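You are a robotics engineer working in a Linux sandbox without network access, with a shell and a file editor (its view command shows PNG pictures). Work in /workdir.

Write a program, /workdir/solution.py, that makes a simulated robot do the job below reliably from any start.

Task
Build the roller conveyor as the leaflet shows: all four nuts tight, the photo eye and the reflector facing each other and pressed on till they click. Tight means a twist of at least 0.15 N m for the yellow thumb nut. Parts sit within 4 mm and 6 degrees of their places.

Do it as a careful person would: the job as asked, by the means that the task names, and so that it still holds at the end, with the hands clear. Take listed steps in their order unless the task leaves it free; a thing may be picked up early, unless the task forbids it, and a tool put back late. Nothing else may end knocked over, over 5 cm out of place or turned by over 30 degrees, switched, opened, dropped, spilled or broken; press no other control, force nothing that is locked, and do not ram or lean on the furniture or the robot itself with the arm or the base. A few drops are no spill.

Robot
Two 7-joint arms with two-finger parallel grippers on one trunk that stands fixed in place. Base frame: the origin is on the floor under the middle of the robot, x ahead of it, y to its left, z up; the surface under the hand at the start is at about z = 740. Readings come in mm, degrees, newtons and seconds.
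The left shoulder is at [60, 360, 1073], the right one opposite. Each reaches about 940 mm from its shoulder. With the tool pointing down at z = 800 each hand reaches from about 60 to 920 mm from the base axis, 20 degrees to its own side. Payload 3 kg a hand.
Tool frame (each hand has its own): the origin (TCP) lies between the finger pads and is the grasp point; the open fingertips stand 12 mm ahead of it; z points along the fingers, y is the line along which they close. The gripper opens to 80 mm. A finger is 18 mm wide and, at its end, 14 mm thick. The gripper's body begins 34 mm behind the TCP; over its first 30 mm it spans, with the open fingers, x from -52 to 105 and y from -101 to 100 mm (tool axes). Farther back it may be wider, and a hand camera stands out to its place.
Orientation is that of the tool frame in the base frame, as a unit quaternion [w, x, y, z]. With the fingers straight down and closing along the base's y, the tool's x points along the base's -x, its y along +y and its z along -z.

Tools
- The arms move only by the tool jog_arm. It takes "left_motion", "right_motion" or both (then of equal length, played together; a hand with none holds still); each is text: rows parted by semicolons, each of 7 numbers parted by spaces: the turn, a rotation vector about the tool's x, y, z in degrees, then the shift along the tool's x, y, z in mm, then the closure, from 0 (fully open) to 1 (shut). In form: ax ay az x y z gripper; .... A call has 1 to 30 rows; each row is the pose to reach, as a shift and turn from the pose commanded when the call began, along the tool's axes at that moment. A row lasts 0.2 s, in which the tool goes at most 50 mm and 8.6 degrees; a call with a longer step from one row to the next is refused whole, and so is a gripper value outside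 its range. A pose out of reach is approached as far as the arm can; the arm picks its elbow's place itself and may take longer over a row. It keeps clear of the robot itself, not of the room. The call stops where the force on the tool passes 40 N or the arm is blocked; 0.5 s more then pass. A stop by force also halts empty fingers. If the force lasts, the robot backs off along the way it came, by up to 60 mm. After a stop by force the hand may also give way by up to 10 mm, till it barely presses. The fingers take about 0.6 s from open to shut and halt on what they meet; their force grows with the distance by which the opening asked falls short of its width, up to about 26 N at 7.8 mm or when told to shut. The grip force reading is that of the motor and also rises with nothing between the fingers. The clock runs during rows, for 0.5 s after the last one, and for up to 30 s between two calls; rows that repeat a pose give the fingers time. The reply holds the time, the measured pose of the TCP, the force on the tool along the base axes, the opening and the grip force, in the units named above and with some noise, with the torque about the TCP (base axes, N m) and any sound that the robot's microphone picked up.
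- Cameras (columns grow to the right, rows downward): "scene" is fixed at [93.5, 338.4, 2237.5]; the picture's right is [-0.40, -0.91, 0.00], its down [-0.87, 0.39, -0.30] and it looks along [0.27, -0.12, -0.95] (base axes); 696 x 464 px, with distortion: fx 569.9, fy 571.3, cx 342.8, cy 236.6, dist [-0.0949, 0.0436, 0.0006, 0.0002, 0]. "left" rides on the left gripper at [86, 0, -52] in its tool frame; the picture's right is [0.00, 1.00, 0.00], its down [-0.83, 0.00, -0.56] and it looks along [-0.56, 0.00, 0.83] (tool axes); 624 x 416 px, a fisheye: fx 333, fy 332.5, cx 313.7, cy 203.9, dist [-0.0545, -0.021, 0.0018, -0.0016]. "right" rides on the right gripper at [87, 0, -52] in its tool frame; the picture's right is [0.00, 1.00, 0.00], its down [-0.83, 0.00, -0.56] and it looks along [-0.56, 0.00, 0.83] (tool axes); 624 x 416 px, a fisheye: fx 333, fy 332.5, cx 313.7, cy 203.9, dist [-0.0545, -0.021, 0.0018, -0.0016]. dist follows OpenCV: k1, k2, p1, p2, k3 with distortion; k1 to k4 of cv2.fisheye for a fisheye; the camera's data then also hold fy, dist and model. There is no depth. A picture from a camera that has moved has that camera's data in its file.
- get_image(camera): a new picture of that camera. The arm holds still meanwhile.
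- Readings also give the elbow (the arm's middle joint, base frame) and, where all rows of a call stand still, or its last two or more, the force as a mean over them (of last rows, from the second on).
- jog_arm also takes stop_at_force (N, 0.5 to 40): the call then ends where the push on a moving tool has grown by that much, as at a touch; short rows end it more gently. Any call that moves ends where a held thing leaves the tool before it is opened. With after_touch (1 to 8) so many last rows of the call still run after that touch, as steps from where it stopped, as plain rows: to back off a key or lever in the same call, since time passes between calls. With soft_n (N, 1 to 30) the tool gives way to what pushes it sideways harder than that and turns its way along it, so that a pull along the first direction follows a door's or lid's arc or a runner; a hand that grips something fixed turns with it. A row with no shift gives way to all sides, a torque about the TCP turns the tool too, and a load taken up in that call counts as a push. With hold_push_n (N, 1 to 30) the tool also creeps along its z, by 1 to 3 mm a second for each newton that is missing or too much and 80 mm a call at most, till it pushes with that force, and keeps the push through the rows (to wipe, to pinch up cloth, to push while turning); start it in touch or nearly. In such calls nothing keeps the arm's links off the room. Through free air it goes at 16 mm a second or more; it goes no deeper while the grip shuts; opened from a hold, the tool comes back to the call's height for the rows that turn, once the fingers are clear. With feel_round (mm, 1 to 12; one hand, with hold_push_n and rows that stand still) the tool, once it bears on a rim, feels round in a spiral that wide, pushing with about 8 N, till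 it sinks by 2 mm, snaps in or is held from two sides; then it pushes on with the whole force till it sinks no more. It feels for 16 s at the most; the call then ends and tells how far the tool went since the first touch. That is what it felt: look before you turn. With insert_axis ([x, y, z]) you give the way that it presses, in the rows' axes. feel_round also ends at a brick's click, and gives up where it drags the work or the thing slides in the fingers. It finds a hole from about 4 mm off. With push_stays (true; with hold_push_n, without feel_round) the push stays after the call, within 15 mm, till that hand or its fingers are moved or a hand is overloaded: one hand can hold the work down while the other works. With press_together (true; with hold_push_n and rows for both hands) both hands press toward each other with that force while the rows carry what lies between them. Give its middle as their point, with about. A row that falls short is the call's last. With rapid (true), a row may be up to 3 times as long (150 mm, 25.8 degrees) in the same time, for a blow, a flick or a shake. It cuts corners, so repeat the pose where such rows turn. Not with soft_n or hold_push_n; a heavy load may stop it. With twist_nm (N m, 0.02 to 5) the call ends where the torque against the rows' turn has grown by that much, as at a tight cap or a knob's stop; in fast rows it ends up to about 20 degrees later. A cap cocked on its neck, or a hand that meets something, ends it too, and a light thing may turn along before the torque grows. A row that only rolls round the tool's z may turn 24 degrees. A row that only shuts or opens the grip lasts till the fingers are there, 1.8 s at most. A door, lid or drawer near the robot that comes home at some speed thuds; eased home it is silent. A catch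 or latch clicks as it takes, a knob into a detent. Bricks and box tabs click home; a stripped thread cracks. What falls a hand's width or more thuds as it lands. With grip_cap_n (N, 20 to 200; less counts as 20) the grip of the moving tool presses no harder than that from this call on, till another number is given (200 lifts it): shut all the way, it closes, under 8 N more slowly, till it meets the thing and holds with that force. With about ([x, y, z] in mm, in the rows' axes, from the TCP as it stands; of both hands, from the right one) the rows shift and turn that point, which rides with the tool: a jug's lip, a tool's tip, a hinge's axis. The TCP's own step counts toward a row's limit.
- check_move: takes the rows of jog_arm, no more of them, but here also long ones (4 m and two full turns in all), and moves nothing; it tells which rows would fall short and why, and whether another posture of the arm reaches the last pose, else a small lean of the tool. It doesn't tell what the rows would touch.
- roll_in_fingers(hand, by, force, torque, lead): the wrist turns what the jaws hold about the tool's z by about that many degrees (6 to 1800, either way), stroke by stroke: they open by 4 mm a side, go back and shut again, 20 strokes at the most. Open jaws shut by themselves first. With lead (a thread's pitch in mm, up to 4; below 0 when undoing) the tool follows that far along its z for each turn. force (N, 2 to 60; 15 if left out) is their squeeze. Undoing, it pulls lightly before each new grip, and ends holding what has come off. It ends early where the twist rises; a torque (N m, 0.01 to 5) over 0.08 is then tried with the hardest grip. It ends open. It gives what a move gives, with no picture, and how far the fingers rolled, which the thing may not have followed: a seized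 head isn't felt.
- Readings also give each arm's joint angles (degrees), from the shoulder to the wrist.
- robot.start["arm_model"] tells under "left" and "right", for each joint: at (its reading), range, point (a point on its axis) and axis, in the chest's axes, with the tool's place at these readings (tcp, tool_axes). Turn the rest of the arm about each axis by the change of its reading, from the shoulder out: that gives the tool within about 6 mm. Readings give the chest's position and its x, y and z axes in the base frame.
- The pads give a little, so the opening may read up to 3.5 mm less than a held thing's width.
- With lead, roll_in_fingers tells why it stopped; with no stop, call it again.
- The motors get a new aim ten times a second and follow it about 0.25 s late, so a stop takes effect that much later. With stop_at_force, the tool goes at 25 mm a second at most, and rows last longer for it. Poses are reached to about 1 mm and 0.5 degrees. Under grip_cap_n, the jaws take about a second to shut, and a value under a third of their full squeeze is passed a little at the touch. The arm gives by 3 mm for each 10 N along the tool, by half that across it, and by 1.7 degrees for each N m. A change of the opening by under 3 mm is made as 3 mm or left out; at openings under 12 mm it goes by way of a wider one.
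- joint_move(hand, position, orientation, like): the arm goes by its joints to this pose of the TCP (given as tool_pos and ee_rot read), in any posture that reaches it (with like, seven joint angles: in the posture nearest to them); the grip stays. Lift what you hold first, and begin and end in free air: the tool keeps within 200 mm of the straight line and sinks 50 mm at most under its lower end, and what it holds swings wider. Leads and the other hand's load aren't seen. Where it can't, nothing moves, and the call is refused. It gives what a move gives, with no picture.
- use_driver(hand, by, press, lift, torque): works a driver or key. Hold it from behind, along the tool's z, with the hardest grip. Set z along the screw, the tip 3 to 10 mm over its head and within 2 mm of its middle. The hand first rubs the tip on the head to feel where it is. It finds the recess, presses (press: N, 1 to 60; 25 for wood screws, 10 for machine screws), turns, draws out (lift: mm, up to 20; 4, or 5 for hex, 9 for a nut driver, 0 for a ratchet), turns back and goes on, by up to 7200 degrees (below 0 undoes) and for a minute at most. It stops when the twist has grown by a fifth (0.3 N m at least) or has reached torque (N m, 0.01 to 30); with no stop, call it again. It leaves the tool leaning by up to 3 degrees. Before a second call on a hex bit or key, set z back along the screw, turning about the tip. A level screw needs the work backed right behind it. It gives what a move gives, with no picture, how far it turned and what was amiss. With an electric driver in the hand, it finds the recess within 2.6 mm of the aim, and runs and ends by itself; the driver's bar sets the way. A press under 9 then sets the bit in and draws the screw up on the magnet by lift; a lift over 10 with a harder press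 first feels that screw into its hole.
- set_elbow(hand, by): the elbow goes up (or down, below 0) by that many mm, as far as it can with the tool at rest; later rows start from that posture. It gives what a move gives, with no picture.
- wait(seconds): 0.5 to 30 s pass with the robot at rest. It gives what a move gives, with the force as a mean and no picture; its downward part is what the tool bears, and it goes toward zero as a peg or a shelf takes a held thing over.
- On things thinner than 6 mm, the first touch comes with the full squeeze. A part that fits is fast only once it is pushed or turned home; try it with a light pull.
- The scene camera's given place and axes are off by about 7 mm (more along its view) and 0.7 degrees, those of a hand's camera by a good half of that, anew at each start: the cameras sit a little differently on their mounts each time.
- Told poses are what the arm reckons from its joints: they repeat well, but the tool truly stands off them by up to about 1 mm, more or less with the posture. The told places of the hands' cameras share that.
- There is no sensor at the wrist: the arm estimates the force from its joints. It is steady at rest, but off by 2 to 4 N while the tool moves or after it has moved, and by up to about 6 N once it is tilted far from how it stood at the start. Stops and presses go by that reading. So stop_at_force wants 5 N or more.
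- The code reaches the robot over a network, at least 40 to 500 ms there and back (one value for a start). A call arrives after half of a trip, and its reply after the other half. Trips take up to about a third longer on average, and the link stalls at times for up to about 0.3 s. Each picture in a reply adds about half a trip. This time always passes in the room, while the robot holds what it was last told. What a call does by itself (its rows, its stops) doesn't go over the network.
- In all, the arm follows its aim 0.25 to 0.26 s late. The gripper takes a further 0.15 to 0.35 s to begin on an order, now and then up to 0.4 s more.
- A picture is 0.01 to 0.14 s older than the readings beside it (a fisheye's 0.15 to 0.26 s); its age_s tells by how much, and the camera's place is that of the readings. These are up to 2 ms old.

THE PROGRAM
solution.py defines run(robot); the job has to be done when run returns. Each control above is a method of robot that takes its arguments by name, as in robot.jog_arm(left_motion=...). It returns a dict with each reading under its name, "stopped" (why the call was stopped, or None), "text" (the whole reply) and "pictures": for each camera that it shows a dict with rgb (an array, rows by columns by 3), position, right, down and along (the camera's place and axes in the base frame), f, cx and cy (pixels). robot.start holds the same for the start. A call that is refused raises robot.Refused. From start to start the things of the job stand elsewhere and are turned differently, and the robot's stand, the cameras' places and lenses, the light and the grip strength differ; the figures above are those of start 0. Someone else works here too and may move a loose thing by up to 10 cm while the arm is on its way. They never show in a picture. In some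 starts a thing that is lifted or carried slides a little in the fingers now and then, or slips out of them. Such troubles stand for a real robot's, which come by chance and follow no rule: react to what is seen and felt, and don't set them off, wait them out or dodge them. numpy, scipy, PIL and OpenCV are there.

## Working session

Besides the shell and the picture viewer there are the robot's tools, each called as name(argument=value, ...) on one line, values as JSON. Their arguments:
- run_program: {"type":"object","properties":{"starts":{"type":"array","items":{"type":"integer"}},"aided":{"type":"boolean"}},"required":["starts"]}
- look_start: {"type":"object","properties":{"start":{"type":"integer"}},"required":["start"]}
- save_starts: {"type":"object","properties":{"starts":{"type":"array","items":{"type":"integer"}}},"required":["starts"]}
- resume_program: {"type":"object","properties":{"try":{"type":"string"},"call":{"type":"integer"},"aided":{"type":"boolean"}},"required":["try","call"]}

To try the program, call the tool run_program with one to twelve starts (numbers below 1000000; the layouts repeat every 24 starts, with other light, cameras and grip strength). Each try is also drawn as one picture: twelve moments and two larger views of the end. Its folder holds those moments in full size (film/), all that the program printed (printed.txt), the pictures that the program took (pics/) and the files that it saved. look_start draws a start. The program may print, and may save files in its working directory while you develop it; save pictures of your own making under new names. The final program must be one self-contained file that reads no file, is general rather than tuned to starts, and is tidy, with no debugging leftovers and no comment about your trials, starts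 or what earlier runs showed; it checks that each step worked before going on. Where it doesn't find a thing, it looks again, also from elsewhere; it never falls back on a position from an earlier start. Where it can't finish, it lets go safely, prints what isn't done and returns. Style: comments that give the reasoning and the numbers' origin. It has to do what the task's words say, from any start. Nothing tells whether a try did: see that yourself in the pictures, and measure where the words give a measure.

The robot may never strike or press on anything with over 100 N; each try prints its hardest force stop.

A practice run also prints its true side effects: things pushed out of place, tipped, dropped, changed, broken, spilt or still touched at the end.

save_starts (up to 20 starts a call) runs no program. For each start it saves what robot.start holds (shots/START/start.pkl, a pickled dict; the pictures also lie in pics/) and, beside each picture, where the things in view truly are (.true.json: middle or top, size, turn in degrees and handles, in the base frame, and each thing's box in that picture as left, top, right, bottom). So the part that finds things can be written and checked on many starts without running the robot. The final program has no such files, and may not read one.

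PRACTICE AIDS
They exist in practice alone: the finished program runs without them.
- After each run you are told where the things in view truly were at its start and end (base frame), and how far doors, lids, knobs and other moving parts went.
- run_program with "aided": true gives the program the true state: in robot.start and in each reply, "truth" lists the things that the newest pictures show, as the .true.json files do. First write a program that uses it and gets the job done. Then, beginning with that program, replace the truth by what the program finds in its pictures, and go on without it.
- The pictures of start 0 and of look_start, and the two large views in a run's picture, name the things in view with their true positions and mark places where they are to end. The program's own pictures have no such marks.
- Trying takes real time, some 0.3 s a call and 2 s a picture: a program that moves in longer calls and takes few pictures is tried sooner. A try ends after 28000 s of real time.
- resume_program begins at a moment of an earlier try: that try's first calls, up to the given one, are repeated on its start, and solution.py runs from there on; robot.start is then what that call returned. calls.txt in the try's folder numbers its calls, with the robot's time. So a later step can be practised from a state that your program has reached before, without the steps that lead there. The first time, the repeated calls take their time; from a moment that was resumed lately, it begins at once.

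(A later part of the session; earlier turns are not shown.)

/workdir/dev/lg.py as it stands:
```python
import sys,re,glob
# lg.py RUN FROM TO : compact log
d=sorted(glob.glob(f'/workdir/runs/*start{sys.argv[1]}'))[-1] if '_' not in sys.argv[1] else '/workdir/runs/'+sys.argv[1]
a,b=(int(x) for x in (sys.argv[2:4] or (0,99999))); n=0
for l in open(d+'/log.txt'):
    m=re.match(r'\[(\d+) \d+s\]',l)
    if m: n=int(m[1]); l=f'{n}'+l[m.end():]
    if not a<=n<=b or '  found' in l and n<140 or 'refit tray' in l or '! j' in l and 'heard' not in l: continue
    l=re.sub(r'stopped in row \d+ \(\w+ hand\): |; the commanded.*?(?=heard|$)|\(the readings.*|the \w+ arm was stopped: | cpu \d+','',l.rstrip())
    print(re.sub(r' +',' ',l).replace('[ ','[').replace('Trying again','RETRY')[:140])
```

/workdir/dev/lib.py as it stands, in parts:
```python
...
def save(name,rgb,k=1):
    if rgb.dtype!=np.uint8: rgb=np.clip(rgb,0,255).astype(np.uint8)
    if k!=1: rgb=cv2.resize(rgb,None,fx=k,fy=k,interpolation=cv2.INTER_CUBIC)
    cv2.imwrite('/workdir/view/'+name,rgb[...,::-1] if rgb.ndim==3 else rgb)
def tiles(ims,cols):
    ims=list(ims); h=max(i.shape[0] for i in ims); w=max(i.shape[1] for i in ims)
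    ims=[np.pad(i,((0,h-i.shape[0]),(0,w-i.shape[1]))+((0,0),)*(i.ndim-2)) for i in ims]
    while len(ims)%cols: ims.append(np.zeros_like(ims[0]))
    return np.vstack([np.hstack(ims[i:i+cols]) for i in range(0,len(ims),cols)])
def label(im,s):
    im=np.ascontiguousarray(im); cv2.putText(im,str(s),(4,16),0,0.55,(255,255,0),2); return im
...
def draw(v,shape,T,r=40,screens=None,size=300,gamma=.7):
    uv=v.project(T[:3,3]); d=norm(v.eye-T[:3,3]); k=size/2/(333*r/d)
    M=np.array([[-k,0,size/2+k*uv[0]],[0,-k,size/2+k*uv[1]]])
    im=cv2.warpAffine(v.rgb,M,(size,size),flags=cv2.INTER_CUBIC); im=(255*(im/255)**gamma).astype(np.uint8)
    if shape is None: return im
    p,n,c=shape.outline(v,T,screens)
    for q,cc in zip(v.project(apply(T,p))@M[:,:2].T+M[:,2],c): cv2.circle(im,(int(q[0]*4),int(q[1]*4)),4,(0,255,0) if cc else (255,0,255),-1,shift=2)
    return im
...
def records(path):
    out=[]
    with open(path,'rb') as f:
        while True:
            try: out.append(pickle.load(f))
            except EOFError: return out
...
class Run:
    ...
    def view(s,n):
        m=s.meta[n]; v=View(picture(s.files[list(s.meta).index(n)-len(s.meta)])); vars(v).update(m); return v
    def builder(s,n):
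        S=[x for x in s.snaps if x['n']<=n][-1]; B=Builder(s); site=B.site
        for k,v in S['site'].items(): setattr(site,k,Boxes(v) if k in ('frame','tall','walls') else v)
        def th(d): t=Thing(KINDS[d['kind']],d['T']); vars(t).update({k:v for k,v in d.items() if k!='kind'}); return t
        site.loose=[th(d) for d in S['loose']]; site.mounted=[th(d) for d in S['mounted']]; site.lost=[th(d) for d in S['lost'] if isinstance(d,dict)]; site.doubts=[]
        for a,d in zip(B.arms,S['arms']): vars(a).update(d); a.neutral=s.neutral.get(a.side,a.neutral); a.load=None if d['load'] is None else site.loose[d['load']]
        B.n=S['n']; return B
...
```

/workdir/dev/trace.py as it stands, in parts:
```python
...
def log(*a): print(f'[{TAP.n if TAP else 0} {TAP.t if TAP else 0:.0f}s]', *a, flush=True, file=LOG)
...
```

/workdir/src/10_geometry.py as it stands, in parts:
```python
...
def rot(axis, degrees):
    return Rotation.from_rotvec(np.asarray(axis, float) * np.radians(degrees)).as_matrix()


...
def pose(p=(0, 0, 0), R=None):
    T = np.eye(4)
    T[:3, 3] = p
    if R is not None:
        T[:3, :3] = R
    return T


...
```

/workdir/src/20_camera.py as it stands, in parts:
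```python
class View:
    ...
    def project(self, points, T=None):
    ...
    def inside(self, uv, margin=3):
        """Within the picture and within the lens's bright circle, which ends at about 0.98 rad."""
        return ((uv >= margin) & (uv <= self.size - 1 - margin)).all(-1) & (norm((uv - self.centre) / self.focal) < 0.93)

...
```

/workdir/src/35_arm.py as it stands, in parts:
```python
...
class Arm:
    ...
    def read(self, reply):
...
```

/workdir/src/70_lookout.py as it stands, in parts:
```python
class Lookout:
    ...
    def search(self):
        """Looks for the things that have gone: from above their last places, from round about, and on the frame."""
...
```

run_program(starts=[120,121,122,123,124,125,126,127,128,136])

```text
start 120: the program ran to its end; ended at 1819 s after 735 calls; force stops 0; side effects: none; picture: runs/036_start120/film.png
truly, at the start (base frame, mm): grey roller middle [755.0, 474.0, 751.0], turned 166.0 degrees; grey roller middle [534.0, -408.0, 751.0], turned 158.0 degrees; grey roller middle [626.0, 326.0, 759.0], turned -90.0 degrees; grey roller middle [541.0, 482.0, 751.0], turned -25.0 degrees; grey roller middle [597.0, -150.0, 759.0], turned -88.0 degrees; blue roller middle [595.0, 391.0, 759.0], turned -90.0 degrees; grey roller middle [480.0, -199.0, 751.0], turned -143.0 degrees; blue roller middle [761.0, -308.0, 751.0], turned 16.0 degrees; white guide rail middle [319.0, 144.0, 748.0], turned -91.0 degrees; white guide rail middle [437.0, 62.0, 748.0], turned -92.0 degrees; red end stop middle [397.0, -172.0, 764.0], turned -176.0 degrees; yellow thumb nut middle [471.0, 257.0, 748.0], turned 10.0 degrees; yellow thumb nut middle [394.0, 300.0, 748.0], turned -38.0 degrees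; yellow thumb nut middle [431.0, 448.0, 748.0], turned 47.0 degrees; yellow thumb nut middle [373.0, 177.0, 748.0], turned -38.0 degrees; black photo eye middle [329.0, -81.0, 752.0], turned 20.0 degrees
truly, at the end (base frame, mm): grey roller middle [566.0, 167.0, 802.0], turned -90.0 degrees; grey roller middle [566.0, 52.0, 802.0], turned 90.0 degrees; grey roller middle [565.0, 128.0, 802.0], turned -90.0 degrees; grey roller middle [566.0, 91.0, 802.0], turned 90.0 degrees; grey roller middle [564.0, 204.0, 802.0], turned 90.0 degrees; blue roller middle [565.0, 16.0, 802.0], turned -90.0 degrees; grey roller middle [565.0, -23.0, 802.0], turned 90.0 degrees; blue roller middle [565.0, -62.0, 802.0], turned -90.0 degrees; white guide rail middle [617.0, 72.0, 818.0], turned -90.0 degrees; white guide rail middle [513.0, 71.0, 818.0], turned -90.0 degrees; red end stop middle [566.0, -96.0, 811.0], turned -90.0 degrees; yellow thumb nut middle [617.0, -42.0, 834.0], turned -64.0 degrees; yellow thumb nut middle [513.0, -42.0, 834.0], turned -104.0 degrees; yellow thumb nut middle [513.0, 186.0, 834.0], turned -78.0 degrees; yellow thumb nut middle [617.0, 186.0, 834.0], turned -92.0 degrees; black photo eye middle [482.0, 15.0, 837.0], turned -90.0 degrees
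mounted 17 setbacks 2 [] | The conveyor is built. | [735 1819s] end cpu 65

start 121: the program ran to its end; ended at 1802 s after 726 calls; force stops 0; side effects: none; picture: runs/036_start121/film.png
truly, at the start (base frame, mm): grey roller middle [806.0, 358.0, 751.0], turned 135.0 degrees; grey roller middle [473.0, -405.0, 751.0], turned 69.0 degrees; grey roller middle [488.0, 472.0, 751.0], turned -53.0 degrees; grey roller middle [727.0, 109.0, 751.0], turned 177.0 degrees; grey roller middle [398.0, -279.0, 751.0], turned 28.0 degrees; blue roller middle [405.0, 262.0, 751.0], turned -95.0 degrees; grey roller middle [712.0, -461.0, 751.0], turned 121.0 degrees; blue roller middle [607.0, -187.0, 751.0], turned -88.0 degrees; white guide rail middle [417.0, -19.0, 748.0], turned -100.0 degrees; white guide rail middle [489.0, 11.0, 748.0], turned -94.0 degrees; red end stop middle [735.0, -97.0, 764.0], turned -5.0 degrees; yellow thumb nut middle [515.0, 210.0, 748.0], turned -13.0 degrees; yellow thumb nut middle [381.0, 188.0, 748.0], turned -90.0 degrees; yellow thumb nut middle [459.0, 196.0, 748.0], turned 176.0 degrees; yellow thumb nut middle [557.0, 378.0, 748.0], turned 50.0 degrees; black photo eye middle [497.0, -228.0, 752.0], turned -117.0 degrees
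truly, at the end (base frame, mm): grey roller middle [616.0, 40.0, 802.0], turned 90.0 degrees; grey roller middle [616.0, 78.0, 802.0], turned 90.0 degrees; grey roller middle [615.0, -74.0, 802.0], turned -90.0 degrees; grey roller middle [616.0, 155.0, 802.0], turned -90.0 degrees; grey roller middle [616.0, 116.0, 802.0], turned -90.0 degrees; blue roller middle [616.0, -36.0, 802.0], turned -90.0 degrees; grey roller middle [616.0, 2.0, 802.0], turned 90.0 degrees; blue roller middle [615.0, -112.0, 802.0], turned -90.0 degrees; white guide rail middle [667.0, 23.0, 818.0], turned -90.0 degrees; white guide rail middle [562.0, 22.0, 818.0], turned -90.0 degrees; red end stop middle [615.0, -146.0, 811.0], turned 90.0 degrees; yellow thumb nut middle [667.0, -92.0, 834.0], turned -78.0 degrees; yellow thumb nut middle [563.0, 136.0, 834.0], turned -141.0 degrees; yellow thumb nut middle [667.0, 136.0, 834.0], turned 122.0 degrees; yellow thumb nut middle [563.0, -92.0, 834.0], turned -67.0 degrees; black photo eye middle [532.0, -35.0, 837.0], turned -90.0 degrees
mounted 17 setbacks 0 [] | The conveyor is built. | [726 1802s] end cpu 71

start 122: the program ran to its end; ended at 1694 s after 754 calls; force stops 0; side effects: none; picture: runs/036_start122/film.png
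truly, at the start (base frame, mm): grey roller middle [873.0, 378.0, 751.0], turned -110.0 degrees; grey roller middle [782.0, -296.0, 751.0], turned -53.0 degrees; grey roller middle [508.0, 363.0, 751.0], turned -141.0 degrees; grey roller middle [513.0, 257.0, 751.0], turned -112.0 degrees; grey roller middle [689.0, -186.0, 751.0], turned -90.0 degrees; blue roller middle [429.0, 333.0, 751.0], turned -1.0 degrees; grey roller middle [874.0, -338.0, 751.0], turned 161.0 degrees; blue roller middle [516.0, -270.0, 751.0], turned -31.0 degrees; white guide rail middle [485.0, -6.0, 748.0], turned -87.0 degrees; white guide rail middle [550.0, -26.0, 748.0], turned -95.0 degrees; red end stop middle [488.0, -378.0, 764.0], turned -87.0 degrees; yellow thumb nut middle [440.0, 177.0, 748.0], turned -175.0 degrees; yellow thumb nut middle [592.0, 337.0, 748.0], turned -124.0 degrees; yellow thumb nut middle [791.0, 269.0, 748.0], turned 154.0 degrees; yellow thumb nut middle [602.0, 243.0, 748.0], turned -170.0 degrees; black photo eye middle [610.0, -400.0, 752.0], turned -77.0 degrees
truly, at the end (base frame, mm): grey roller middle [666.0, 116.0, 802.0], turned -90.0 degrees; grey roller middle [665.0, -74.0, 802.0], turned -90.0 degrees; grey roller middle [666.0, 3.0, 802.0], turned -90.0 degrees; grey roller middle [666.0, 40.0, 802.0], turned -90.0 degrees; grey roller middle [664.0, 155.0, 802.0], turned 90.0 degrees; blue roller middle [665.0, -112.0, 802.0], turned 90.0 degrees; grey roller middle [666.0, 78.0, 802.0], turned 90.0 degrees; blue roller middle [666.0, -35.0, 802.0], turned -90.0 degrees; white guide rail middle [717.0, 21.0, 818.0], turned -90.0 degrees; white guide rail middle [613.0, 22.0, 818.0], turned -90.0 degrees; red end stop middle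 [666.0, -146.0, 811.0], turned -90.0 degrees; yellow thumb nut middle [717.0, -92.0, 834.0], turned 138.0 degrees; yellow thumb nut middle [613.0, 136.0, 834.0], turned -159.0 degrees; yellow thumb nut middle [613.0, -92.0, 834.0], turned 33.0 degrees; yellow thumb nut middle [717.0, 136.0, 834.0], turned 136.0 degrees; black photo eye middle [582.0, -35.0, 837.0], turned -90.0 degrees
mounted 17 setbacks 0 [] | The conveyor is built. | [754 1694s] end cpu 62

start 123: the program ran to its end; ended at 1758 s after 805 calls; force stops 0; side effects: none; picture: runs/036_start123/film.png
truly, at the start (base frame, mm): grey roller middle [529.0, 278.0, 759.0], turned -85.0 degrees; grey roller middle [642.0, -395.0, 751.0], turned -49.0 degrees; grey roller middle [586.0, 199.0, 751.0], turned 84.0 degrees; grey roller middle [688.0, 304.0, 751.0], turned 0.0 degrees; grey roller middle [457.0, -237.0, 751.0], turned -175.0 degrees; blue roller middle [542.0, 346.0, 759.0], turned -84.0 degrees; grey roller middle [477.0, -446.0, 751.0], turned -175.0 degrees; blue roller middle [332.0, -440.0, 751.0], turned 86.0 degrees; white guide rail middle [307.0, 31.0, 748.0], turned 99.0 degrees; white guide rail middle [397.0, -6.0, 748.0], turned -90.0 degrees; red end stop middle [390.0, -264.0, 764.0], turned -71.0 degrees; yellow thumb nut middle [501.0, 455.0, 748.0], turned 101.0 degrees; yellow thumb nut middle [380.0, 338.0, 748.0], turned -109.0 degrees; yellow thumb nut middle [325.0, 328.0, 748.0], turned 157.0 degrees; yellow thumb nut middle [424.0, 269.0, 748.0], turned -69.0 degrees; black photo eye middle [589.0, -191.0, 752.0], turned 2.0 degrees
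truly, at the end (base frame, mm): grey roller middle [516.0, 40.0, 802.0], turned -90.0 degrees; grey roller middle [516.0, 2.0, 802.0], turned -90.0 degrees; grey roller middle [516.0, 155.0, 802.0], turned 90.0 degrees; grey roller middle [516.0, 78.0, 802.0], turned 90.0 degrees; grey roller middle [516.0, 116.0, 802.0], turned -90.0 degrees; blue roller middle [516.0, -35.0, 802.0], turned -90.0 degrees; grey roller middle [516.0, -73.0, 802.0], turned 90.0 degrees; blue roller middle [515.0, -112.0, 802.0], turned 90.0 degrees; white guide rail middle [568.0, 22.0, 818.0], turned 90.0 degrees; white guide rail middle [463.0, 22.0, 818.0], turned -90.0 degrees; red end stop middle [515.0, -146.0, 811.0], turned -90.0 degrees; yellow thumb nut middle [567.0, 136.0, 834.0], turned -25.0 degrees; yellow thumb nut middle [463.0, 136.0, 834.0], turned -172.0 degrees; yellow thumb nut middle [463.0, -92.0, 834.0], turned 103.0 degrees; yellow thumb nut middle [567.0, -92.0, 834.0], turned -123.0 degrees; black photo eye middle [432.0, -35.0, 837.0], turned -90.0 degrees
mounted 17 setbacks 1 [] | The conveyor is built. | [805 1758s] end cpu 73

start 124: the program ran to its end; ended at 2149 s after 832 calls; force stops 0; side effects: none; picture: runs/036_start124/film.png
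truly, at the start (base frame, mm): grey roller middle [647.0, 460.0, 751.0], turned -72.0 degrees; grey roller middle [423.0, -354.0, 751.0], turned 54.0 degrees; grey roller middle [570.0, 295.0, 759.0], turned -89.0 degrees; grey roller middle [570.0, 251.0, 759.0], turned -89.0 degrees; grey roller middle [407.0, -222.0, 751.0], turned 66.0 degrees; blue roller middle [269.0, 244.0, 751.0], turned 178.0 degrees; grey roller middle [756.0, -287.0, 751.0], turned -2.0 degrees; blue roller middle [650.0, -425.0, 751.0], turned 27.0 degrees; white guide rail middle [335.0, 58.0, 748.0], turned -90.0 degrees; white guide rail middle [375.0, 6.0, 748.0], turned -92.0 degrees; red end stop middle [298.0, -333.0, 764.0], turned -19.0 degrees; yellow thumb nut middle [419.0, 444.0, 748.0], turned -86.0 degrees; yellow thumb nut middle [292.0, 113.0, 748.0], turned -35.0 degrees; yellow thumb nut middle [385.0, 238.0, 748.0], turned -62.0 degrees; yellow thumb nut middle [470.0, 203.0, 748.0], turned 13.0 degrees; black photo eye middle [358.0, -471.0, 752.0], turned 23.0 degrees
truly, at the end (base frame, mm): grey roller middle [516.0, -74.0, 802.0], turned -90.0 degrees; grey roller middle [516.0, 40.0, 802.0], turned 90.0 degrees; grey roller middle [516.0, 78.0, 802.0], turned -90.0 degrees; grey roller middle [514.0, 155.0, 802.0], turned 90.0 degrees; grey roller middle [515.0, 116.0, 802.0], turned 90.0 degrees; blue roller middle [516.0, -111.0, 802.0], turned 90.0 degrees; grey roller middle [516.0, 3.0, 802.0], turned -90.0 degrees; blue roller middle [516.0, -34.0, 802.0], turned -90.0 degrees; white guide rail middle [568.0, 22.0, 818.0], turned -90.0 degrees; white guide rail middle [463.0, 22.0, 818.0], turned -90.0 degrees; red end stop middle [515.0, -146.0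, 811.0], turned -90.0 degrees; yellow thumb nut middle [567.0, -92.0, 834.0], turned 162.0 degrees; yellow thumb nut middle [567.0, 136.0, 834.0], turned -96.0 degrees; yellow thumb nut middle [463.0, 136.0, 834.0], turned -110.0 degrees; yellow thumb nut middle [463.0, -92.0, 834.0], turned 71.0 degrees; black photo eye middle [432.0, -35.0, 837.0], turned -90.0 degrees
mounted 17 setbacks 0 [] | The conveyor is built. | [832 2148s] end cpu 61

start 125: the program ran to its end; ended at 1836 s after 759 calls; force stops 0; side effects: none; picture: runs/036_start125/film.png
truly, at the start (base frame, mm): grey roller middle [537.0, 197.0, 751.0], turned -90.0 degrees; grey roller middle [501.0, -271.0, 759.0], turned -85.0 degrees; grey roller middle [634.0, 286.0, 751.0], turned -10.0 degrees; grey roller middle [345.0, 368.0, 751.0], turned -108.0 degrees; grey roller middle [448.0, -195.0, 751.0], turned 104.0 degrees; blue roller middle [543.0, 427.0, 751.0], turned -90.0 degrees; grey roller middle [709.0, -416.0, 751.0], turned -116.0 degrees; blue roller middle [505.0, -315.0, 759.0], turned -85.0 degrees; white guide rail middle [343.0, -190.0, 748.0], turned -86.0 degrees; white guide rail middle [282.0, 8.0, 748.0], turned 95.0 degrees; red end stop middle [375.0, -406.0, 764.0], turned -91.0 degrees; yellow thumb nut middle [390.0, 82.0, 748.0], turned 120.0 degrees; yellow thumb nut middle [447.0, 262.0, 748.0], turned -110.0 degrees; yellow thumb nut middle [395.0, 196.0, 748.0], turned -48.0 degrees; yellow thumb nut middle [324.0, 232.0, 748.0], turned -136.0 degrees; black photo eye middle [396.0, -126.0, 752.0], turned 80.0 degrees
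truly, at the end (base frame, mm): grey roller middle [515.0, 116.0, 802.0], turned -90.0 degrees; grey roller middle [515.0, 40.0, 802.0], turned -90.0 degrees; grey roller middle [516.0, 2.0, 802.0], turned 90.0 degrees; grey roller middle [516.0, 78.0, 802.0], turned -90.0 degrees; grey roller middle [514.0, 155.0, 802.0], turned -90.0 degrees; blue roller middle [514.0, -112.0, 802.0], turned 90.0 degrees; grey roller middle [515.0, -74.0, 802.0], turned -90.0 degrees; blue roller middle [516.0, -34.0, 802.0], turned -90.0 degrees; white guide rail middle [567.0, 22.0, 818.0], turned -90.0 degrees; white guide rail middle [463.0, 21.0, 818.0], turned 90.0 degrees; red end stop middle [515.0, -146.0, 811.0], turned -90.0 degrees; yellow thumb nut middle [463.0, 136.0, 834.0], turned 164.0 degrees; yellow thumb nut middle [463.0, -92.0, 834.0], turned -169.0 degrees; yellow thumb nut middle [567.0, -92.0, 834.0], turned -84.0 degrees; yellow thumb nut middle [567.0, 136.0, 834.0], turned 177.0 degrees; black photo eye middle [432.0, -35.0, 837.0], turned -90.0 degrees
mounted 17 setbacks 1 [] | The conveyor is built. | [759 1836s] end cpu 61

start 126: the program ran to its end; ended at 1849 s after 817 calls; force stops 0; side effects: none; picture: runs/036_start126/film.png
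truly, at the start (base frame, mm): grey roller middle [385.0, 394.0, 751.0], turned 144.0 degrees; grey roller middle [418.0, -266.0, 751.0], turned 29.0 degrees; grey roller middle [697.0, 280.0, 759.0], turned -56.0 degrees; grey roller middle [497.0, 324.0, 751.0], turned -165.0 degrees; grey roller middle [595.0, -195.0, 759.0], turned -90.0 degrees; blue roller middle [662.0, 507.0, 751.0], turned -136.0 degrees; grey roller middle [590.0, -436.0, 751.0], turned -141.0 degrees; blue roller middle [608.0, -143.0, 751.0], turned -94.0 degrees; white guide rail middle [385.0, 74.0, 748.0], turned -91.0 degrees; white guide rail middle [433.0, 66.0, 748.0], turned -96.0 degrees; red end stop middle [382.0, -152.0, 764.0], turned 121.0 degrees; yellow thumb nut middle [564.0, 267.0, 748.0], turned -165.0 degrees; yellow thumb nut middle [338.0, 148.0, 748.0], turned -129.0 degrees; yellow thumb nut middle [403.0, 260.0, 748.0], turned -176.0 degrees; yellow thumb nut middle [528.0, 501.0, 748.0], turned -16.0 degrees; black photo eye middle [506.0, -424.0, 752.0], turned -23.0 degrees
truly, at the end (base frame, mm): grey roller middle [566.0, 166.0, 802.0], turned 90.0 degrees; grey roller middle [566.0, 90.0, 802.0], turned -90.0 degrees; grey roller middle [566.0, 128.0, 802.0], turned 90.0 degrees; grey roller middle [566.0, 52.0, 802.0], turned -90.0 degrees; grey roller middle [565.0, 205.0, 802.0], turned 90.0 degrees; blue roller middle [565.0, 15.0, 802.0], turned -90.0 degrees; grey roller middle [566.0, -22.0, 802.0], turned -90.0 degrees; blue roller middle [565.0, -61.0, 802.0], turned -90.0 degrees; white guide rail middle [617.0, 72.0, 818.0], turned -90.0 degrees; white guide rail middle [513.0, 72.0, 818.0], turned -90.0 degrees; red end stop middle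 [566.0, -96.0, 811.0], turned -90.0 degrees; yellow thumb nut middle [513.0, -42.0, 834.0], turned 156.0 degrees; yellow thumb nut middle [617.0, 186.0, 834.0], turned -178.0 degrees; yellow thumb nut middle [513.0, 186.0, 834.0], turned 135.0 degrees; yellow thumb nut middle [617.0, -42.0, 834.0], turned -132.0 degrees; black photo eye middle [482.0, 15.0, 837.0], turned -90.0 degrees
mounted 17 setbacks 1 [] | The conveyor is built. | [817 1849s] end cpu 69

start 127: the program ran to its end; ended at 887 s after 511 calls; force stops 0; side effects: none; picture: runs/036_start127/film.png
truly, at the start (base frame, mm): grey roller middle [596.0, 457.0, 751.0], turned -46.0 degrees; grey roller middle [621.0, -450.0, 751.0], turned 99.0 degrees; grey roller middle [357.0, 439.0, 751.0], turned -32.0 degrees; grey roller middle [348.0, 271.0, 751.0], turned 41.0 degrees; grey roller middle [574.0, -213.0, 759.0], turned -101.0 degrees; blue roller middle [493.0, 235.0, 753.0], turned 16.0 degrees; grey roller middle [468.0, -456.0, 751.0], turned -132.0 degrees; blue roller middle [557.0, -298.0, 759.0], turned -101.0 degrees; white guide rail middle [290.0, -37.0, 748.0], turned -92.0 degrees; white guide rail middle [373.0, 28.0, 748.0], turned -86.0 degrees; red end stop middle [393.0, -218.0, 764.0], turned -96.0 degrees; yellow thumb nut middle [307.0, 179.0, 748.0], turned -148.0 degrees; yellow thumb nut middle [626.0, 135.0, 748.0], turned -134.0 degrees; yellow thumb nut middle [457.0, 329.0, 748.0], turned -15.0 degrees; yellow thumb nut middle [264.0, 240.0, 748.0], turned 135.0 degrees; black photo eye middle [335.0, -296.0, 752.0], turned 130.0 degrees
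truly, at the end (base frame, mm): grey roller middle [516.0, -73.0, 802.0], turned -90.0 degrees; grey roller middle [516.0, 2.0, 802.0], turned 90.0 degrees; grey roller middle [516.0, 79.0, 802.0], turned 90.0 degrees; grey roller middle [456.0, 67.0, 764.0], turned 32.0 degrees; grey roller middle [514.0, 118.0, 802.0], turned 90.0 degrees; blue roller middle [514.0, -111.0, 802.0], turned -90.0 degrees; grey roller middle [516.0, 40.0, 802.0], turned -90.0 degrees; blue roller middle [516.0, -34.0, 802.0], turned -90.0 degrees; white guide rail middle [290.0, -37.0, 748.0], turned -92.0 degrees; white guide rail middle [695.0, 351.0, 748.0], turned -120.0 degrees; red end stop middle [396.0, 260.0, 764.0], turned 150.0 degrees; yellow thumb nut middle [307.0, 179.0, 748.0], turned -148.0 degrees; yellow thumb nut middle [626.0, 135.0, 748.0], turned -134.0 degrees; yellow thumb nut middle [457.0, 329.0, 748.0], turned -15.0 degrees; yellow thumb nut middle [264.0, 240.0, 748.0], turned 135.0 degrees; black photo eye middle [335.0, -296.0, 752.0], turned 130.0 degrees
mounted 7 setbacks 2 ['no grey roller can be reached'] | Not finished: no grey roller can be reached. Not mounted: 2 x guide rail, 1 x end stop, 1 x reflecto | [511 887s] end cpu 85

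start 128: the program ran to its end; ended at 1855 s after 781 calls; force stops 0; side effects: none; picture: runs/036_start128/film.png
truly, at the start (base frame, mm): grey roller middle [408.0, 494.0, 751.0], turned -114.0 degrees; grey roller middle [554.0, -215.0, 759.0], turned -73.0 degrees; grey roller middle [543.0, 248.0, 751.0], turned -89.0 degrees; grey roller middle [468.0, 381.0, 751.0], turned 144.0 degrees; grey roller middle [575.0, -133.0, 757.0], turned 93.0 degrees; blue roller middle [700.0, 467.0, 751.0], turned -119.0 degrees; grey roller middle [669.0, -243.0, 751.0], turned 7.0 degrees; blue roller middle [568.0, -257.0, 759.0], turned -73.0 degrees; white guide rail middle [338.0, -6.0, 748.0], turned 89.0 degrees; white guide rail middle [443.0, 92.0, 748.0], turned -91.0 degrees; red end stop middle [427.0, -250.0, 764.0], turned -170.0 degrees; yellow thumb nut middle [392.0, 297.0, 748.0], turned -65.0 degrees; yellow thumb nut middle [325.0, 359.0, 748.0], turned -12.0 degrees; yellow thumb nut middle [371.0, 193.0, 748.0], turned -45.0 degrees; yellow thumb nut middle [580.0, 574.0, 748.0], turned 132.0 degrees; black photo eye middle [511.0, -440.0, 752.0], turned 35.0 degrees
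truly, at the end (base frame, mm): grey roller middle [565.0, 91.0, 802.0], turned -90.0 degrees; grey roller middle [565.0, 128.0, 802.0], turned -90.0 degrees; grey roller middle [565.0, 205.0, 802.0], turned -90.0 degrees; grey roller middle [566.0, -23.0, 802.0], turned -90.0 degrees; grey roller middle [565.0, 166.0, 802.0], turned -90.0 degrees; blue roller middle [566.0, 14.0, 802.0], turned -90.0 degrees; grey roller middle [565.0, 52.0, 802.0], turned -90.0 degrees; blue roller middle [566.0, -60.0, 802.0], turned -90.0 degrees; white guide rail middle [617.0, 72.0, 818.0], turned 90.0 degrees; white guide rail middle [514.0, 72.0, 818.0], turned -90.0 degrees; red end stop middle [565.0, -96.0, 811.0], turned 90.0 degrees; yellow thumb nut middle [513.0, 186.0, 834.0], turned -114.0 degrees; yellow thumb nut middle [513.0, -42.0, 834.0], turned -133.0 degrees; yellow thumb nut middle [617.0, 186.0, 834.0], turned -92.0 degrees; yellow thumb nut middle [617.0, -42.0, 834.0], turned 10.0 degrees; black photo eye middle [482.0, 15.0, 837.0], turned -90.0 degrees
mounted 17 setbacks 0 [] | The conveyor is built. | [781 1855s] end cpu 70

start 136: the program ran to its end; ended at 1777 s after 783 calls; force stops 0; side effects: none; picture: runs/036_start136/film.png
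truly, at the start (base frame, mm): grey roller middle [727.0, 425.0, 751.0], turned 152.0 degrees; grey roller middle [695.0, -315.0, 759.0], turned -95.0 degrees; grey roller middle [641.0, 240.0, 759.0], turned -95.0 degrees; grey roller middle [637.0, 196.0, 759.0], turned -95.0 degrees; grey roller middle [482.0, -264.0, 751.0], turned -26.0 degrees; blue roller middle [412.0, 265.0, 751.0], turned -177.0 degrees; grey roller middle [490.0, -480.0, 751.0], turned -158.0 degrees; blue roller middle [636.0, -268.0, 756.0], turned -91.0 degrees; white guide rail middle [425.0, -45.0, 748.0], turned -90.0 degrees; white guide rail middle [511.0, -27.0, 748.0], turned -89.0 degrees; red end stop middle [486.0, -369.0, 764.0], turned -82.0 degrees; yellow thumb nut middle [734.0, -135.0, 748.0], turned 157.0 degrees; yellow thumb nut middle [819.0, 295.0, 748.0], turned 79.0 degrees; yellow thumb nut middle [449.0, 152.0, 748.0], turned -27.0 degrees; yellow thumb nut middle [739.0, 17.0, 748.0], turned -116.0 degrees; black photo eye middle [384.0, -246.0, 752.0], turned 60.0 degrees
truly, at the end (base frame, mm): grey roller middle [616.0, -123.0, 802.0], turned -90.0 degrees; grey roller middle [616.0, -9.0, 802.0], turned -90.0 degrees; grey roller middle [616.0, 28.0, 802.0], turned -90.0 degrees; grey roller middle [616.0, 66.0, 802.0], turned -90.0 degrees; grey roller middle [616.0, 106.0, 802.0], turned 90.0 degrees; blue roller middle [615.0, -162.0, 802.0], turned -90.0 degrees; grey roller middle [615.0, -48.0, 802.0], turned 90.0 degrees; blue roller middle [616.0, -84.0, 802.0], turned -90.0 degrees; white guide rail middle [667.0, -28.0, 818.0], turned -90.0 degrees; white guide rail middle [563.0, -28.0, 818.0], turned -90.0 degrees; red end stop middle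 [616.0, -196.0, 811.0], turned -90.0 degrees; yellow thumb nut middle [667.0, -142.0, 834.0], turned 39.0 degrees; yellow thumb nut middle [563.0, 86.0, 834.0], turned 32.0 degrees; yellow thumb nut middle [667.0, 86.0, 834.0], turned -81.0 degrees; yellow thumb nut middle [563.0, -142.0, 834.0], turned 124.0 degrees; black photo eye middle [438.0, -46.0, 752.0], turned 85.0 degrees
mounted 16 setbacks 1 [] |                                                                                                      | IndexError: list index out of range | [783 1777s] end cpu 68
```

```bash
cd /workdir; tail -45 runs/036_start136/log.txt | cut -c1-200; echo ======; python dev/lg.py 036_start127 | tail -70 | cut -c1-200; grep -h Trying runs/036*/log.txt
```

```text
[733 1692s]   insert True [ 0.  -2.3 -1. ] F [-1.1  2.6  3.5] stop
[738 1697s]   seat reflector [-0.3 -0.7 -0.7] [0.4 0.2 0.5] 0.79
[738 1697s] PICK right photo eye (382,-244,752) -> (530,-84,837) lean 45 cost 4.1 cpu 67
[760 1727s]   frame not registered
[760 1727s]   load [0.3 0.6 0.5] [ 0. -0.  0.]
[763 1750s]   put down at (435,-44,752)
[773 1762s]   load [-0.8  0.3  0.8] [ 0.  -2.1 -0. ]
Traceback (most recent call last):
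  File "solution.py", line 2310, in run
    _run(TAP)
    ~~~~^^^^^
  File "solution.py", line 2184, in run
    builder.build()
    ~~~~~~~~~~~~~^^
  File "solution.py", line 2155, in build
    self.fill(*task)
    ~~~~~~~~~^^^^^^^
  File "solution.py", line 2285, in fill
    try: _fill(self, *a)
         ~~~~~^^^^^^^^^^
  File "solution.py", line 2142, in fill
    self.perform(move, seat if mounts else None)
    ~~~~~~~~~~~~^^^^^^^^^^^^^^^^^^^^^^^^^^^^^^^^
  File "solution.py", line 2117, in perform
    self.mount(move.arm, move.target, seat)
    ~~~~~~~~~~^^^^^^^^^^^^^^^^^^^^^^^^^^^^^
  File "solution.py", line 2020, in mount
    self.offer(arm, target)
    ~~~~~~~~~~^^^^^^^^^^^^^
  File "solution.py", line 2044, in offer
    if self.engage(arm, hand):
       ~~~~~~~~~~~^^^^^^^^^^^
  File "solution.py", line 2276, in g
    r = f(*a, **k); after(r, *a, **k); return r
  File "solution.py", line 2056, in engage
    arm.feel_in(kind.push + 5)
    ~~~~~~~~~~~^^^^^^^^^^^^^^^
  File "solution.py", line 2232, in g
    if after: after(r, c, *a, **k)
              ~~~~~^^^^^^^^^^^^^^^
  File "solution.py", line 2280, in <lambda>
    wrap_method(Arm, 'feel_in', lambda self, f: self.T, lambda r, c, self, f: log('  felt', (self.T - c)[:3, 3], self.force, self.reply['text'].split('chest axes')[1].split('\n', 1)[1].replace('\n', '
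                                                                                                                             ~~~~~~~~~~~~~~~~~~~~~~~~~~~~~~~~~~~~~~~~~~~~~~~~~~~~~~~~^^^
IndexError: list index out of range
[783 1777s] end cpu 68
======
21 calib left [1.6 1.5 0.5 0. -0. -0.1] [0. 0. -0.] [514.9 5.1 751.3]
47 calib right [-0.9 2.2 3.2 0.2 -0. 0.1] [0.5 -0.5 -1.1] [514.9 5.1 751.3]
56 bench [71. 5. -11.3] [349. 599. 0.]
123 missing {}
123 PICK right blue roller (557,-297,759) -> (515,-35,802) lean 0 cost 0.8
141 load [0.1 0.5 0.3] [-0. 0. 0.1]
149 insert True [0.5 0.1 -0.5] F [-0.9 -2.4 1.7] stop
154 seat blue roller [0.8 0.6 -0.9] [0. 0.3 -0.1] 0.89
154 PICK left blue roller (493,236,752) -> (515,-111,802) lean 3 cost 0.8
171 load [-0.1 0.3 -0.1] [0. 0.2 0.1]
175 insert True [0. -0.4 -0.9] F [0.5 -1.9 3. ]
180 seat blue roller [-0.5 -0.2 -1.1] [-0. -0.2 -0.3] 0.86
180 PICK right grey roller (621,-450,751) -> (515,3,802) lean 0 cost 0.5
198 load [0.3 0.5 -0.1] [0. 0.2 0.2]
202 insert True [0.7 0. -0.4] F [0.5 1. 2.6]
207 seat grey roller [0.5 -0.2 0.2] [0. 0.7 0.2] 0.79
207 PICK left grey roller (596,457,751) -> (515,-73,802) lean 0 cost 0.5
224 load [0.3 0.5 0.3] [0. -0.3 0. ]
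228 insert True [0.6 -0.6 -0.2] F [0.6 -0.9 2.7] stop
233 seat grey roller [0.1 0.4 -0.2] [0. 0.5 0.1] 0.71
233 PICK right grey roller (468,-455,751) -> (515,41,802) lean 0 cost 0.6
251 load [-0.1 0.4 -0.2] [0. 0.3 0.2]
254 insert True [0.1 0.3 -0.3] F [-0.7 0.4 -0.6] stop
259 seat grey roller [0.5 0. 0.1] [0. 0.8 0. ] 0.82
259 PICK right grey roller (349,272,751) -> (515,79,802) lean 8 cost 1.7
263 refit grey roller (349,272,751) [-1.4 -1.2 0. ] 0.1
RETRY: stopped (right hand): the held thing left the tool
277 refit grey roller (357,440,751) [-0.3 -1.6 -0. ] 0.3
292 rejected grey roller (697,-20,743) 0.69
292 missing {'grey roller': 1}
295 missing {'grey roller': 1}
310 rejected grey roller (560,172,751) 0.00
321 rejected grey roller (431,53,751) 0.00
321 missing {'grey roller': 1}
334 rejected grey roller (571,173,748) 0.00
344 rejected grey roller (431,-97,759) 0.54
355 rejected grey roller (431,54,751) 0.00
355 missing {'grey roller': 1}
358 found grey roller (517,-155,759) -0 up [0. 0. 1.] 0.80
358 missing {}
358 PICK left grey roller (356,438,751) -> (515,79,802) lean 0 cost 2.0
365 refit grey roller (356,438,751) [1. 1.4 -0. ] 0.2
379 load [0. 0.4 0.3] [-0. 0. 0.2]
384 insert True [0. -0.1 -0.3] F [0.1 -0.1 1.6] stop
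389 seat grey roller [0.3 0.4 0. ] [0. 0.7 -0.5] 0.81
389 PICK right grey roller (573,-213,759) -> (515,117,802) lean 0 cost 2.5
394 refit grey roller (573,-213,759) [0.8 2.1 -0. ] 0.2
410 load [0.4 0.6 0.4] [0. 0.1 0.3]
412 insert True [-0. -0.4 -0.6] F [1.7 -0.4 -0.4] stop
417 seat grey roller [-1.2 0.3 -0.5] [-0. -0.5 0. ] 0.91
417 PICK right end stop (392,-218,764) -> (396,260,764) lean 15 cost 0.7
421 refit guide rail (289,-36,748) [2.3 -1. -0.1] 0.2
421 refit guide rail (372,29,748) [1.7 -1.3 0. ] 0.1
427 put down at (396,260,764)
436 load [0.5 0.7 0.5] [0. 0.3 0.1]
443 PUSH right guide rail (374,27,748) [-26.9 -1.8 0. ] lean 14 cost 1.6
459 refit guide rail (350,26,748) [0.7 1.5 0. ] 1.8
459 PICK left guide rail (351,28,748) -> (696,350,748) lean 0 cost 1.2
472 put down at (696,350,748)
RETRY: the held thing left the tool
484 found guide rail (346,34,747) 93 up [0. 0. 1.] 0.94
484 missing {}
484 PICK left guide rail (346,34,747) -> (696,350,748) lean 0 cost 1.3
494 put down at (696,350,748)
501 load [-0.9 0.5 0.7] [0. -0.5 0.1]
508 GIVEN UP no grey roller can be reached
Not finished: no grey roller can be reached. Not mounted: 2 x guide rail, 1 x end stop, 1 x reflector, 4 x thumb nut, 1 x grey roller, 1 x p
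511 end
Trying again: the blue roller does not lie as it did
Trying again: the left arm was stopped: stopped in row 3 (left hand): the held thing left the tool; the commanded pose is now the measured one
Trying again: the grey roller does not lie as it did
Trying again: the blue roller does not lie as it did
Trying again: the grey roller does not lie as it did
Trying again: the right arm was stopped: stopped (right hand): the held thing left the tool; the commanded pose is now the measured one
Trying again: the left arm was stopped: stopped in row 4 (left hand): the held thing left the tool; the commanded pose is now the measured one
Trying again: the grey roller does not lie as it did
```

View /workdir/runs/036_start127/film.png

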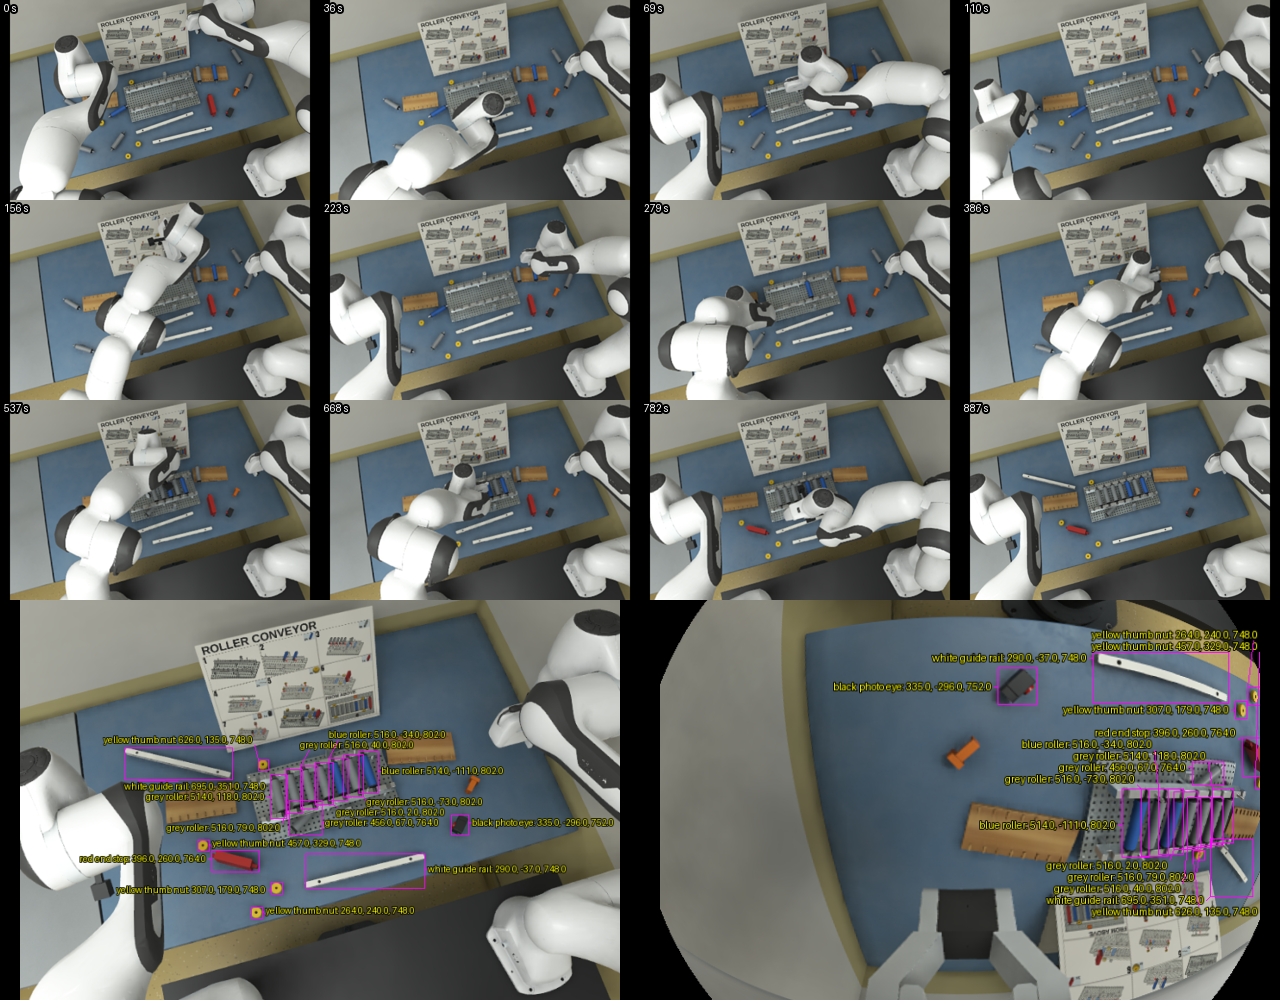

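```bash
cd /workdir; cat > dev/slips.py <<'E'
exec(open('dev/lib.py').read())
for d in sorted(glob.glob('runs/*_start*')):
    if not glob.glob(d+'/log.txt') or glob.glob(d+'/origin.txt') or d[5:8] in ('031',): continue
    L=open(d+'/log.txt').read().split('\n')
    pl=None
    for i,l in enumerate(L):
        m=re.search(r'calib right .*\[\s*([-\d.]+)\s+([-\d.]+)\s+([-\d.]+)\s*\]$',l)
        if m: pl=np.array([float(x) for x in m.groups()])
        if '!' in l and 'left the tool' in l and pl is not None:
            pk=[x for x in L[:i] if 'PICK' in x]
            if not pk: continue
            kind=re.search(r'PICK (\w+) (.*?) \(',pk[-1])
            n=int(re.match(r'\[(\d+)',l)[1])
            rep=records(d+'/replies.pkl')[n][2]
            p=np.array(rep[kind[1]+'_tool_pos'])-pl
            f=[x for x in L[i:] if 'found '+kind[2] in x]
            f=re.search(r'found .*?\((.*?)\)(.*)',f[0]) if f else None
            print(d[5:],kind[2],'hand',p.round(),'->',(np.array(eval(f[1]))-pl).round() if f else None, f[2] if f else '', '|', 'built' if any('is built' in x for x in L) else 'NOT')
E
OMP_NUM_THREADS=1 python dev/slips.py; ls runs | cut -c1-3 | uniq -c | tr '\n' ' '
```

```text
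021_start0 blue roller hand [ 29. 336. 149.] -> [ 28. 338.   8.]  0 up [ 0. -0.  1.] 0.80 | NOT
025_start37 thumb nut hand [ 54. -97. 117.] -> None  | NOT
025_start38 thumb nut hand [ 53. -98. 129.] -> [ 137. -248.   -3.]  -0 up [0. 0. 1.] 0.99 | NOT
025_start38 thumb nut hand [-180.   76.   20.] -> [ 137. -248.   -3.]  -0 up [0. 0. 1.] 0.99 | NOT
025_start38 thumb nut hand [ 135. -255.  109.] -> [ 137. -248.   -3.]  -0 up [0. 0. 1.] 0.99 | NOT
025_start38 thumb nut hand [-61. 179. 132.] -> [-67. 201.  -3.]  -0 up [0. 0. 1.] 0.98 | NOT
025_start39 thumb nut hand [ 52. -97. 121.] -> None  | NOT
025_start40 guide rail hand [-190.   39.  108.] -> [-187.   14.   -3.]  88 up [0. 0. 1.] 0.99 | NOT
025_start40 thumb nut hand [-53. 131. 121.] -> [-274.  -66.   -3.]  -0 up [0. 0. 1.] 0.57 | NOT
025_start41 grey roller hand [ 94. 220. 103.] -> [ 82. 205.  -0.]  20 up [0. 0. 1.] 0.90 | NOT
025_start42 thumb nut hand [-52. 131. 122.] -> [-279.  -34.   -3.]  0 up [0. 0. 1.] 0.62 | NOT
025_start42 thumb nut hand [-52. -99. 124.] -> [-342. -216.   -3.]  0 up [0. 0. 1.] 0.63 | NOT
025_start44 thumb nut hand [ 53. 131. 122.] -> [-165.  268.   -3.]  -0 up [0. 0. 1.] 1.00 | NOT
025_start44 thumb nut hand [ 52. -98. 124.] -> None  | NOT
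025_start46 thumb nut hand [ 53. 132. 118.] -> [-280. -429.    1.]  -0 up [-1.  0.  0.] 0.61 | NOT
025_start46 thumb nut hand [ 52. -96. 122.] -> [-280. -429.    1.]  -0 up [-1.  0.  0.] 0.61 | NOT
025_start46 thumb nut hand [-52. 130. 122.] -> [155. 152.  -3.]  0 up [0. 0. 1.] 0.62 | NOT
025_start47 blue roller hand [ 103. -468.  109.] -> [ 137. -508.   -0.]  41 up [0. 0. 1.] 0.75 | NOT
025_start47 thumb nut hand [ 53. 129. 123.] -> [148. 205.  -3.]  -0 up [0. 0. 1.] 0.73 | NOT
025_start48 thumb nut hand [ 54. 130. 126.] -> [-181.   75.   -3.]  -0 up [0. 0. 1.] 0.96 | NOT
025_start48 thumb nut hand [-179.   75.   51.] -> [-181.   75.   -3.]  -0 up [0. 0. 1.] 0.96 | NOT
025_start48 thumb nut hand [ 144. -234.  150.] -> [ 144. -228.   -3.]  -0 up [0. 0. 1.] 0.98 | NOT
034_start106 blue roller hand [ 11. 351.  33.] -> [ 11. 351.   8.]  -1 up [0. 0. 1.] 0.79  | NOT
034_start106 grey roller hand [-140.  325.  110.] -> [-136.  327.   -0.]  64 up [-0.  0.  1.] 0.84  | NOT
034_start106 grey roller hand [-136.  327.  109.] -> [-153.  328.   -0.]  66 up [-0.  0.  1.] 0.86  | NOT
034_start106 photo eye hand [-108.  280.   59.] -> [-73. 256.   1.]  179 up [-0. -1.  0.] 0.94  | NOT
034_start107 guide rail hand [-53.  55. 136.] -> None  | NOT
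034_start64 blue roller hand [-229.  392.   97.] -> [-231.  392.   -0.]  94 up [-0.  0.  1.] 0.80  | NOT
034_start64 thumb nut hand [128. 276. 108.] -> [147. 295.  -3.]  0 up [0. 0. 1.] 0.92  | NOT
034_start64 end stop hand [-180.   -1.   76.] -> [-170.  -19.   -1.]  25 up [0. 1. 0.] 0.89  | NOT
034_start96 guide rail hand [-218.   83.  110.] -> [-221.  118.   -4.]  87 up [0. 0. 1.] 0.89  | NOT
034_start99 grey roller hand [ -40. -451.  110.] -> [ -29. -453.   -0.]  91 up [ 0. -0.  1.] 0.88  | NOT
034_start99 photo eye hand [-162.   54.  150.] -> [-149.   24.    1.]  -2 up [-0. -1.  0.] 0.96  | NOT
035_start111 grey roller hand [107. 494. 110.] -> [139. 508.  -0.]  109 up [-0.  0.  1.] 0.82  | NOT
035_start112 blue roller hand [-204.  309.  110.] -> [-244.  311.   -0.]  91 up [0. 0. 1.] 0.80  | built
035_start113 guide rail hand [-125.  203.  109.] -> [-122.  154.   -3.]  90 up [0. 0. 1.] 0.97  | built
035_start114 grey roller hand [  55. -268.  138.] -> [  28. -213.   -0.]  24 up [ 0. -0.  1.] 0.87  | built
035_start116 grey roller hand [154. 306. 189.] -> [174. 326.  -0.]  135 up [-0. -0.  1.] 0.85  | built
036_start120 grey roller hand [190. 420.  24.] -> [190. 418.  -0.]  75 up [ 0. -0.  1.] 0.84  | built
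036_start127 grey roller hand [-52. 113. 151.] -> [   2. -160.    8.]  -0 up [0. 0. 1.] 0.80  | NOT
036_start127 guide rail hand [-166.   61.  114.] -> [-169.   29.   -4.]  93 up [0. 0. 1.] 0.94  | NOT
      1 002       1 004       1 005       1 006       1 007      12 008      12 009       1 010       1 011       1 012       1 013       1 014       1 015       1 016       1 017       1 018       1 019      12 020       1 021       1 022       1 023       1 024      12 025       4 026       1 027       1 028       1 029       1 030      12 031       1 032       1 033      12 034      12 035      10 036 
```

```bash
cd /workdir; cat > /tmp/v.py <<'E'
exec(open('dev/lib.py').read())
R=Run('036_start127'); B=R.builder(358); site=B.site
V=[R.view(k) for k in R.meta if 275<k<=358]
print([k for k in R.meta if 275<k<=358])
T=pose((456,67,763),rot(Z,32))
ims=[]
for v in V:
    if v.inside(v.project(T[:3,3])): ims.append(label(draw(v,None,T,75,size=300),v.n))
save('q.png',tiles(ims[:20],5))
E
OMP_NUM_THREADS=1 python /tmp/v.py; python dev/lg.py 034_start107 | tail -30 | cut -c1-160
```

```text
[277, 280, 283, 286, 289, 292, 295, 298, 301, 307, 310, 313, 317, 321, 324, 327, 330, 334, 337, 340, 344, 347, 351, 355, 358]
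 try: _fill(self, *a)
 ~~~~~^^^^^^^^^^
 File "solution.py", line 2086, in fill
 self.recover()
 ~~~~~~~~~~~~^^
 File "solution.py", line 2188, in g
 r = f(*a, **k)
 File "solution.py", line 2050, in recover
 self.put_down(arm, self.planner.resting_place(arm))
 ~~~~~~~~~~~~~^^^^^^^^^^^^^^^^^^^^^^^^^^^^^^^^^^^^^^
 File "solution.py", line 2188, in g
 r = f(*a, **k)
 File "solution.py", line 1930, in put_down
 self.release(arm)
 ~~~~~~~~~~~~^^^^^
 File "solution.py", line 1916, in release
 arm.move(shifted(arm.aim, 45 * Z))
 ~~~~~~~~^^^^^^^^^^^^^^^^^^^^^^^^^^
 File "solution.py", line 467, in move
 stopped = self.glide(T, speed, **options)
 File "solution.py", line 454, in glide
 stopped = self.play(rows, **options)
 File "solution.py", line 443, in play
 return self.read(self.robot.jog_arm(**{self.side + "_motion": text}, **options))
 ~~~~~~~~~~~~~~~~~~^^^^^^^^^^^^^^^^^^^^^^^^^^^^^^^^^^^^^^^^^^^^
 File "solution.py", line 2171, in call
 if s.n > BUDGET: raise RuntimeError('call budget spent')
 ^^^^^^^^^^^^^^^^^^^^^^^^^^^^^^^^^^^^^^^
RuntimeError: call budget spent
1901 end
```

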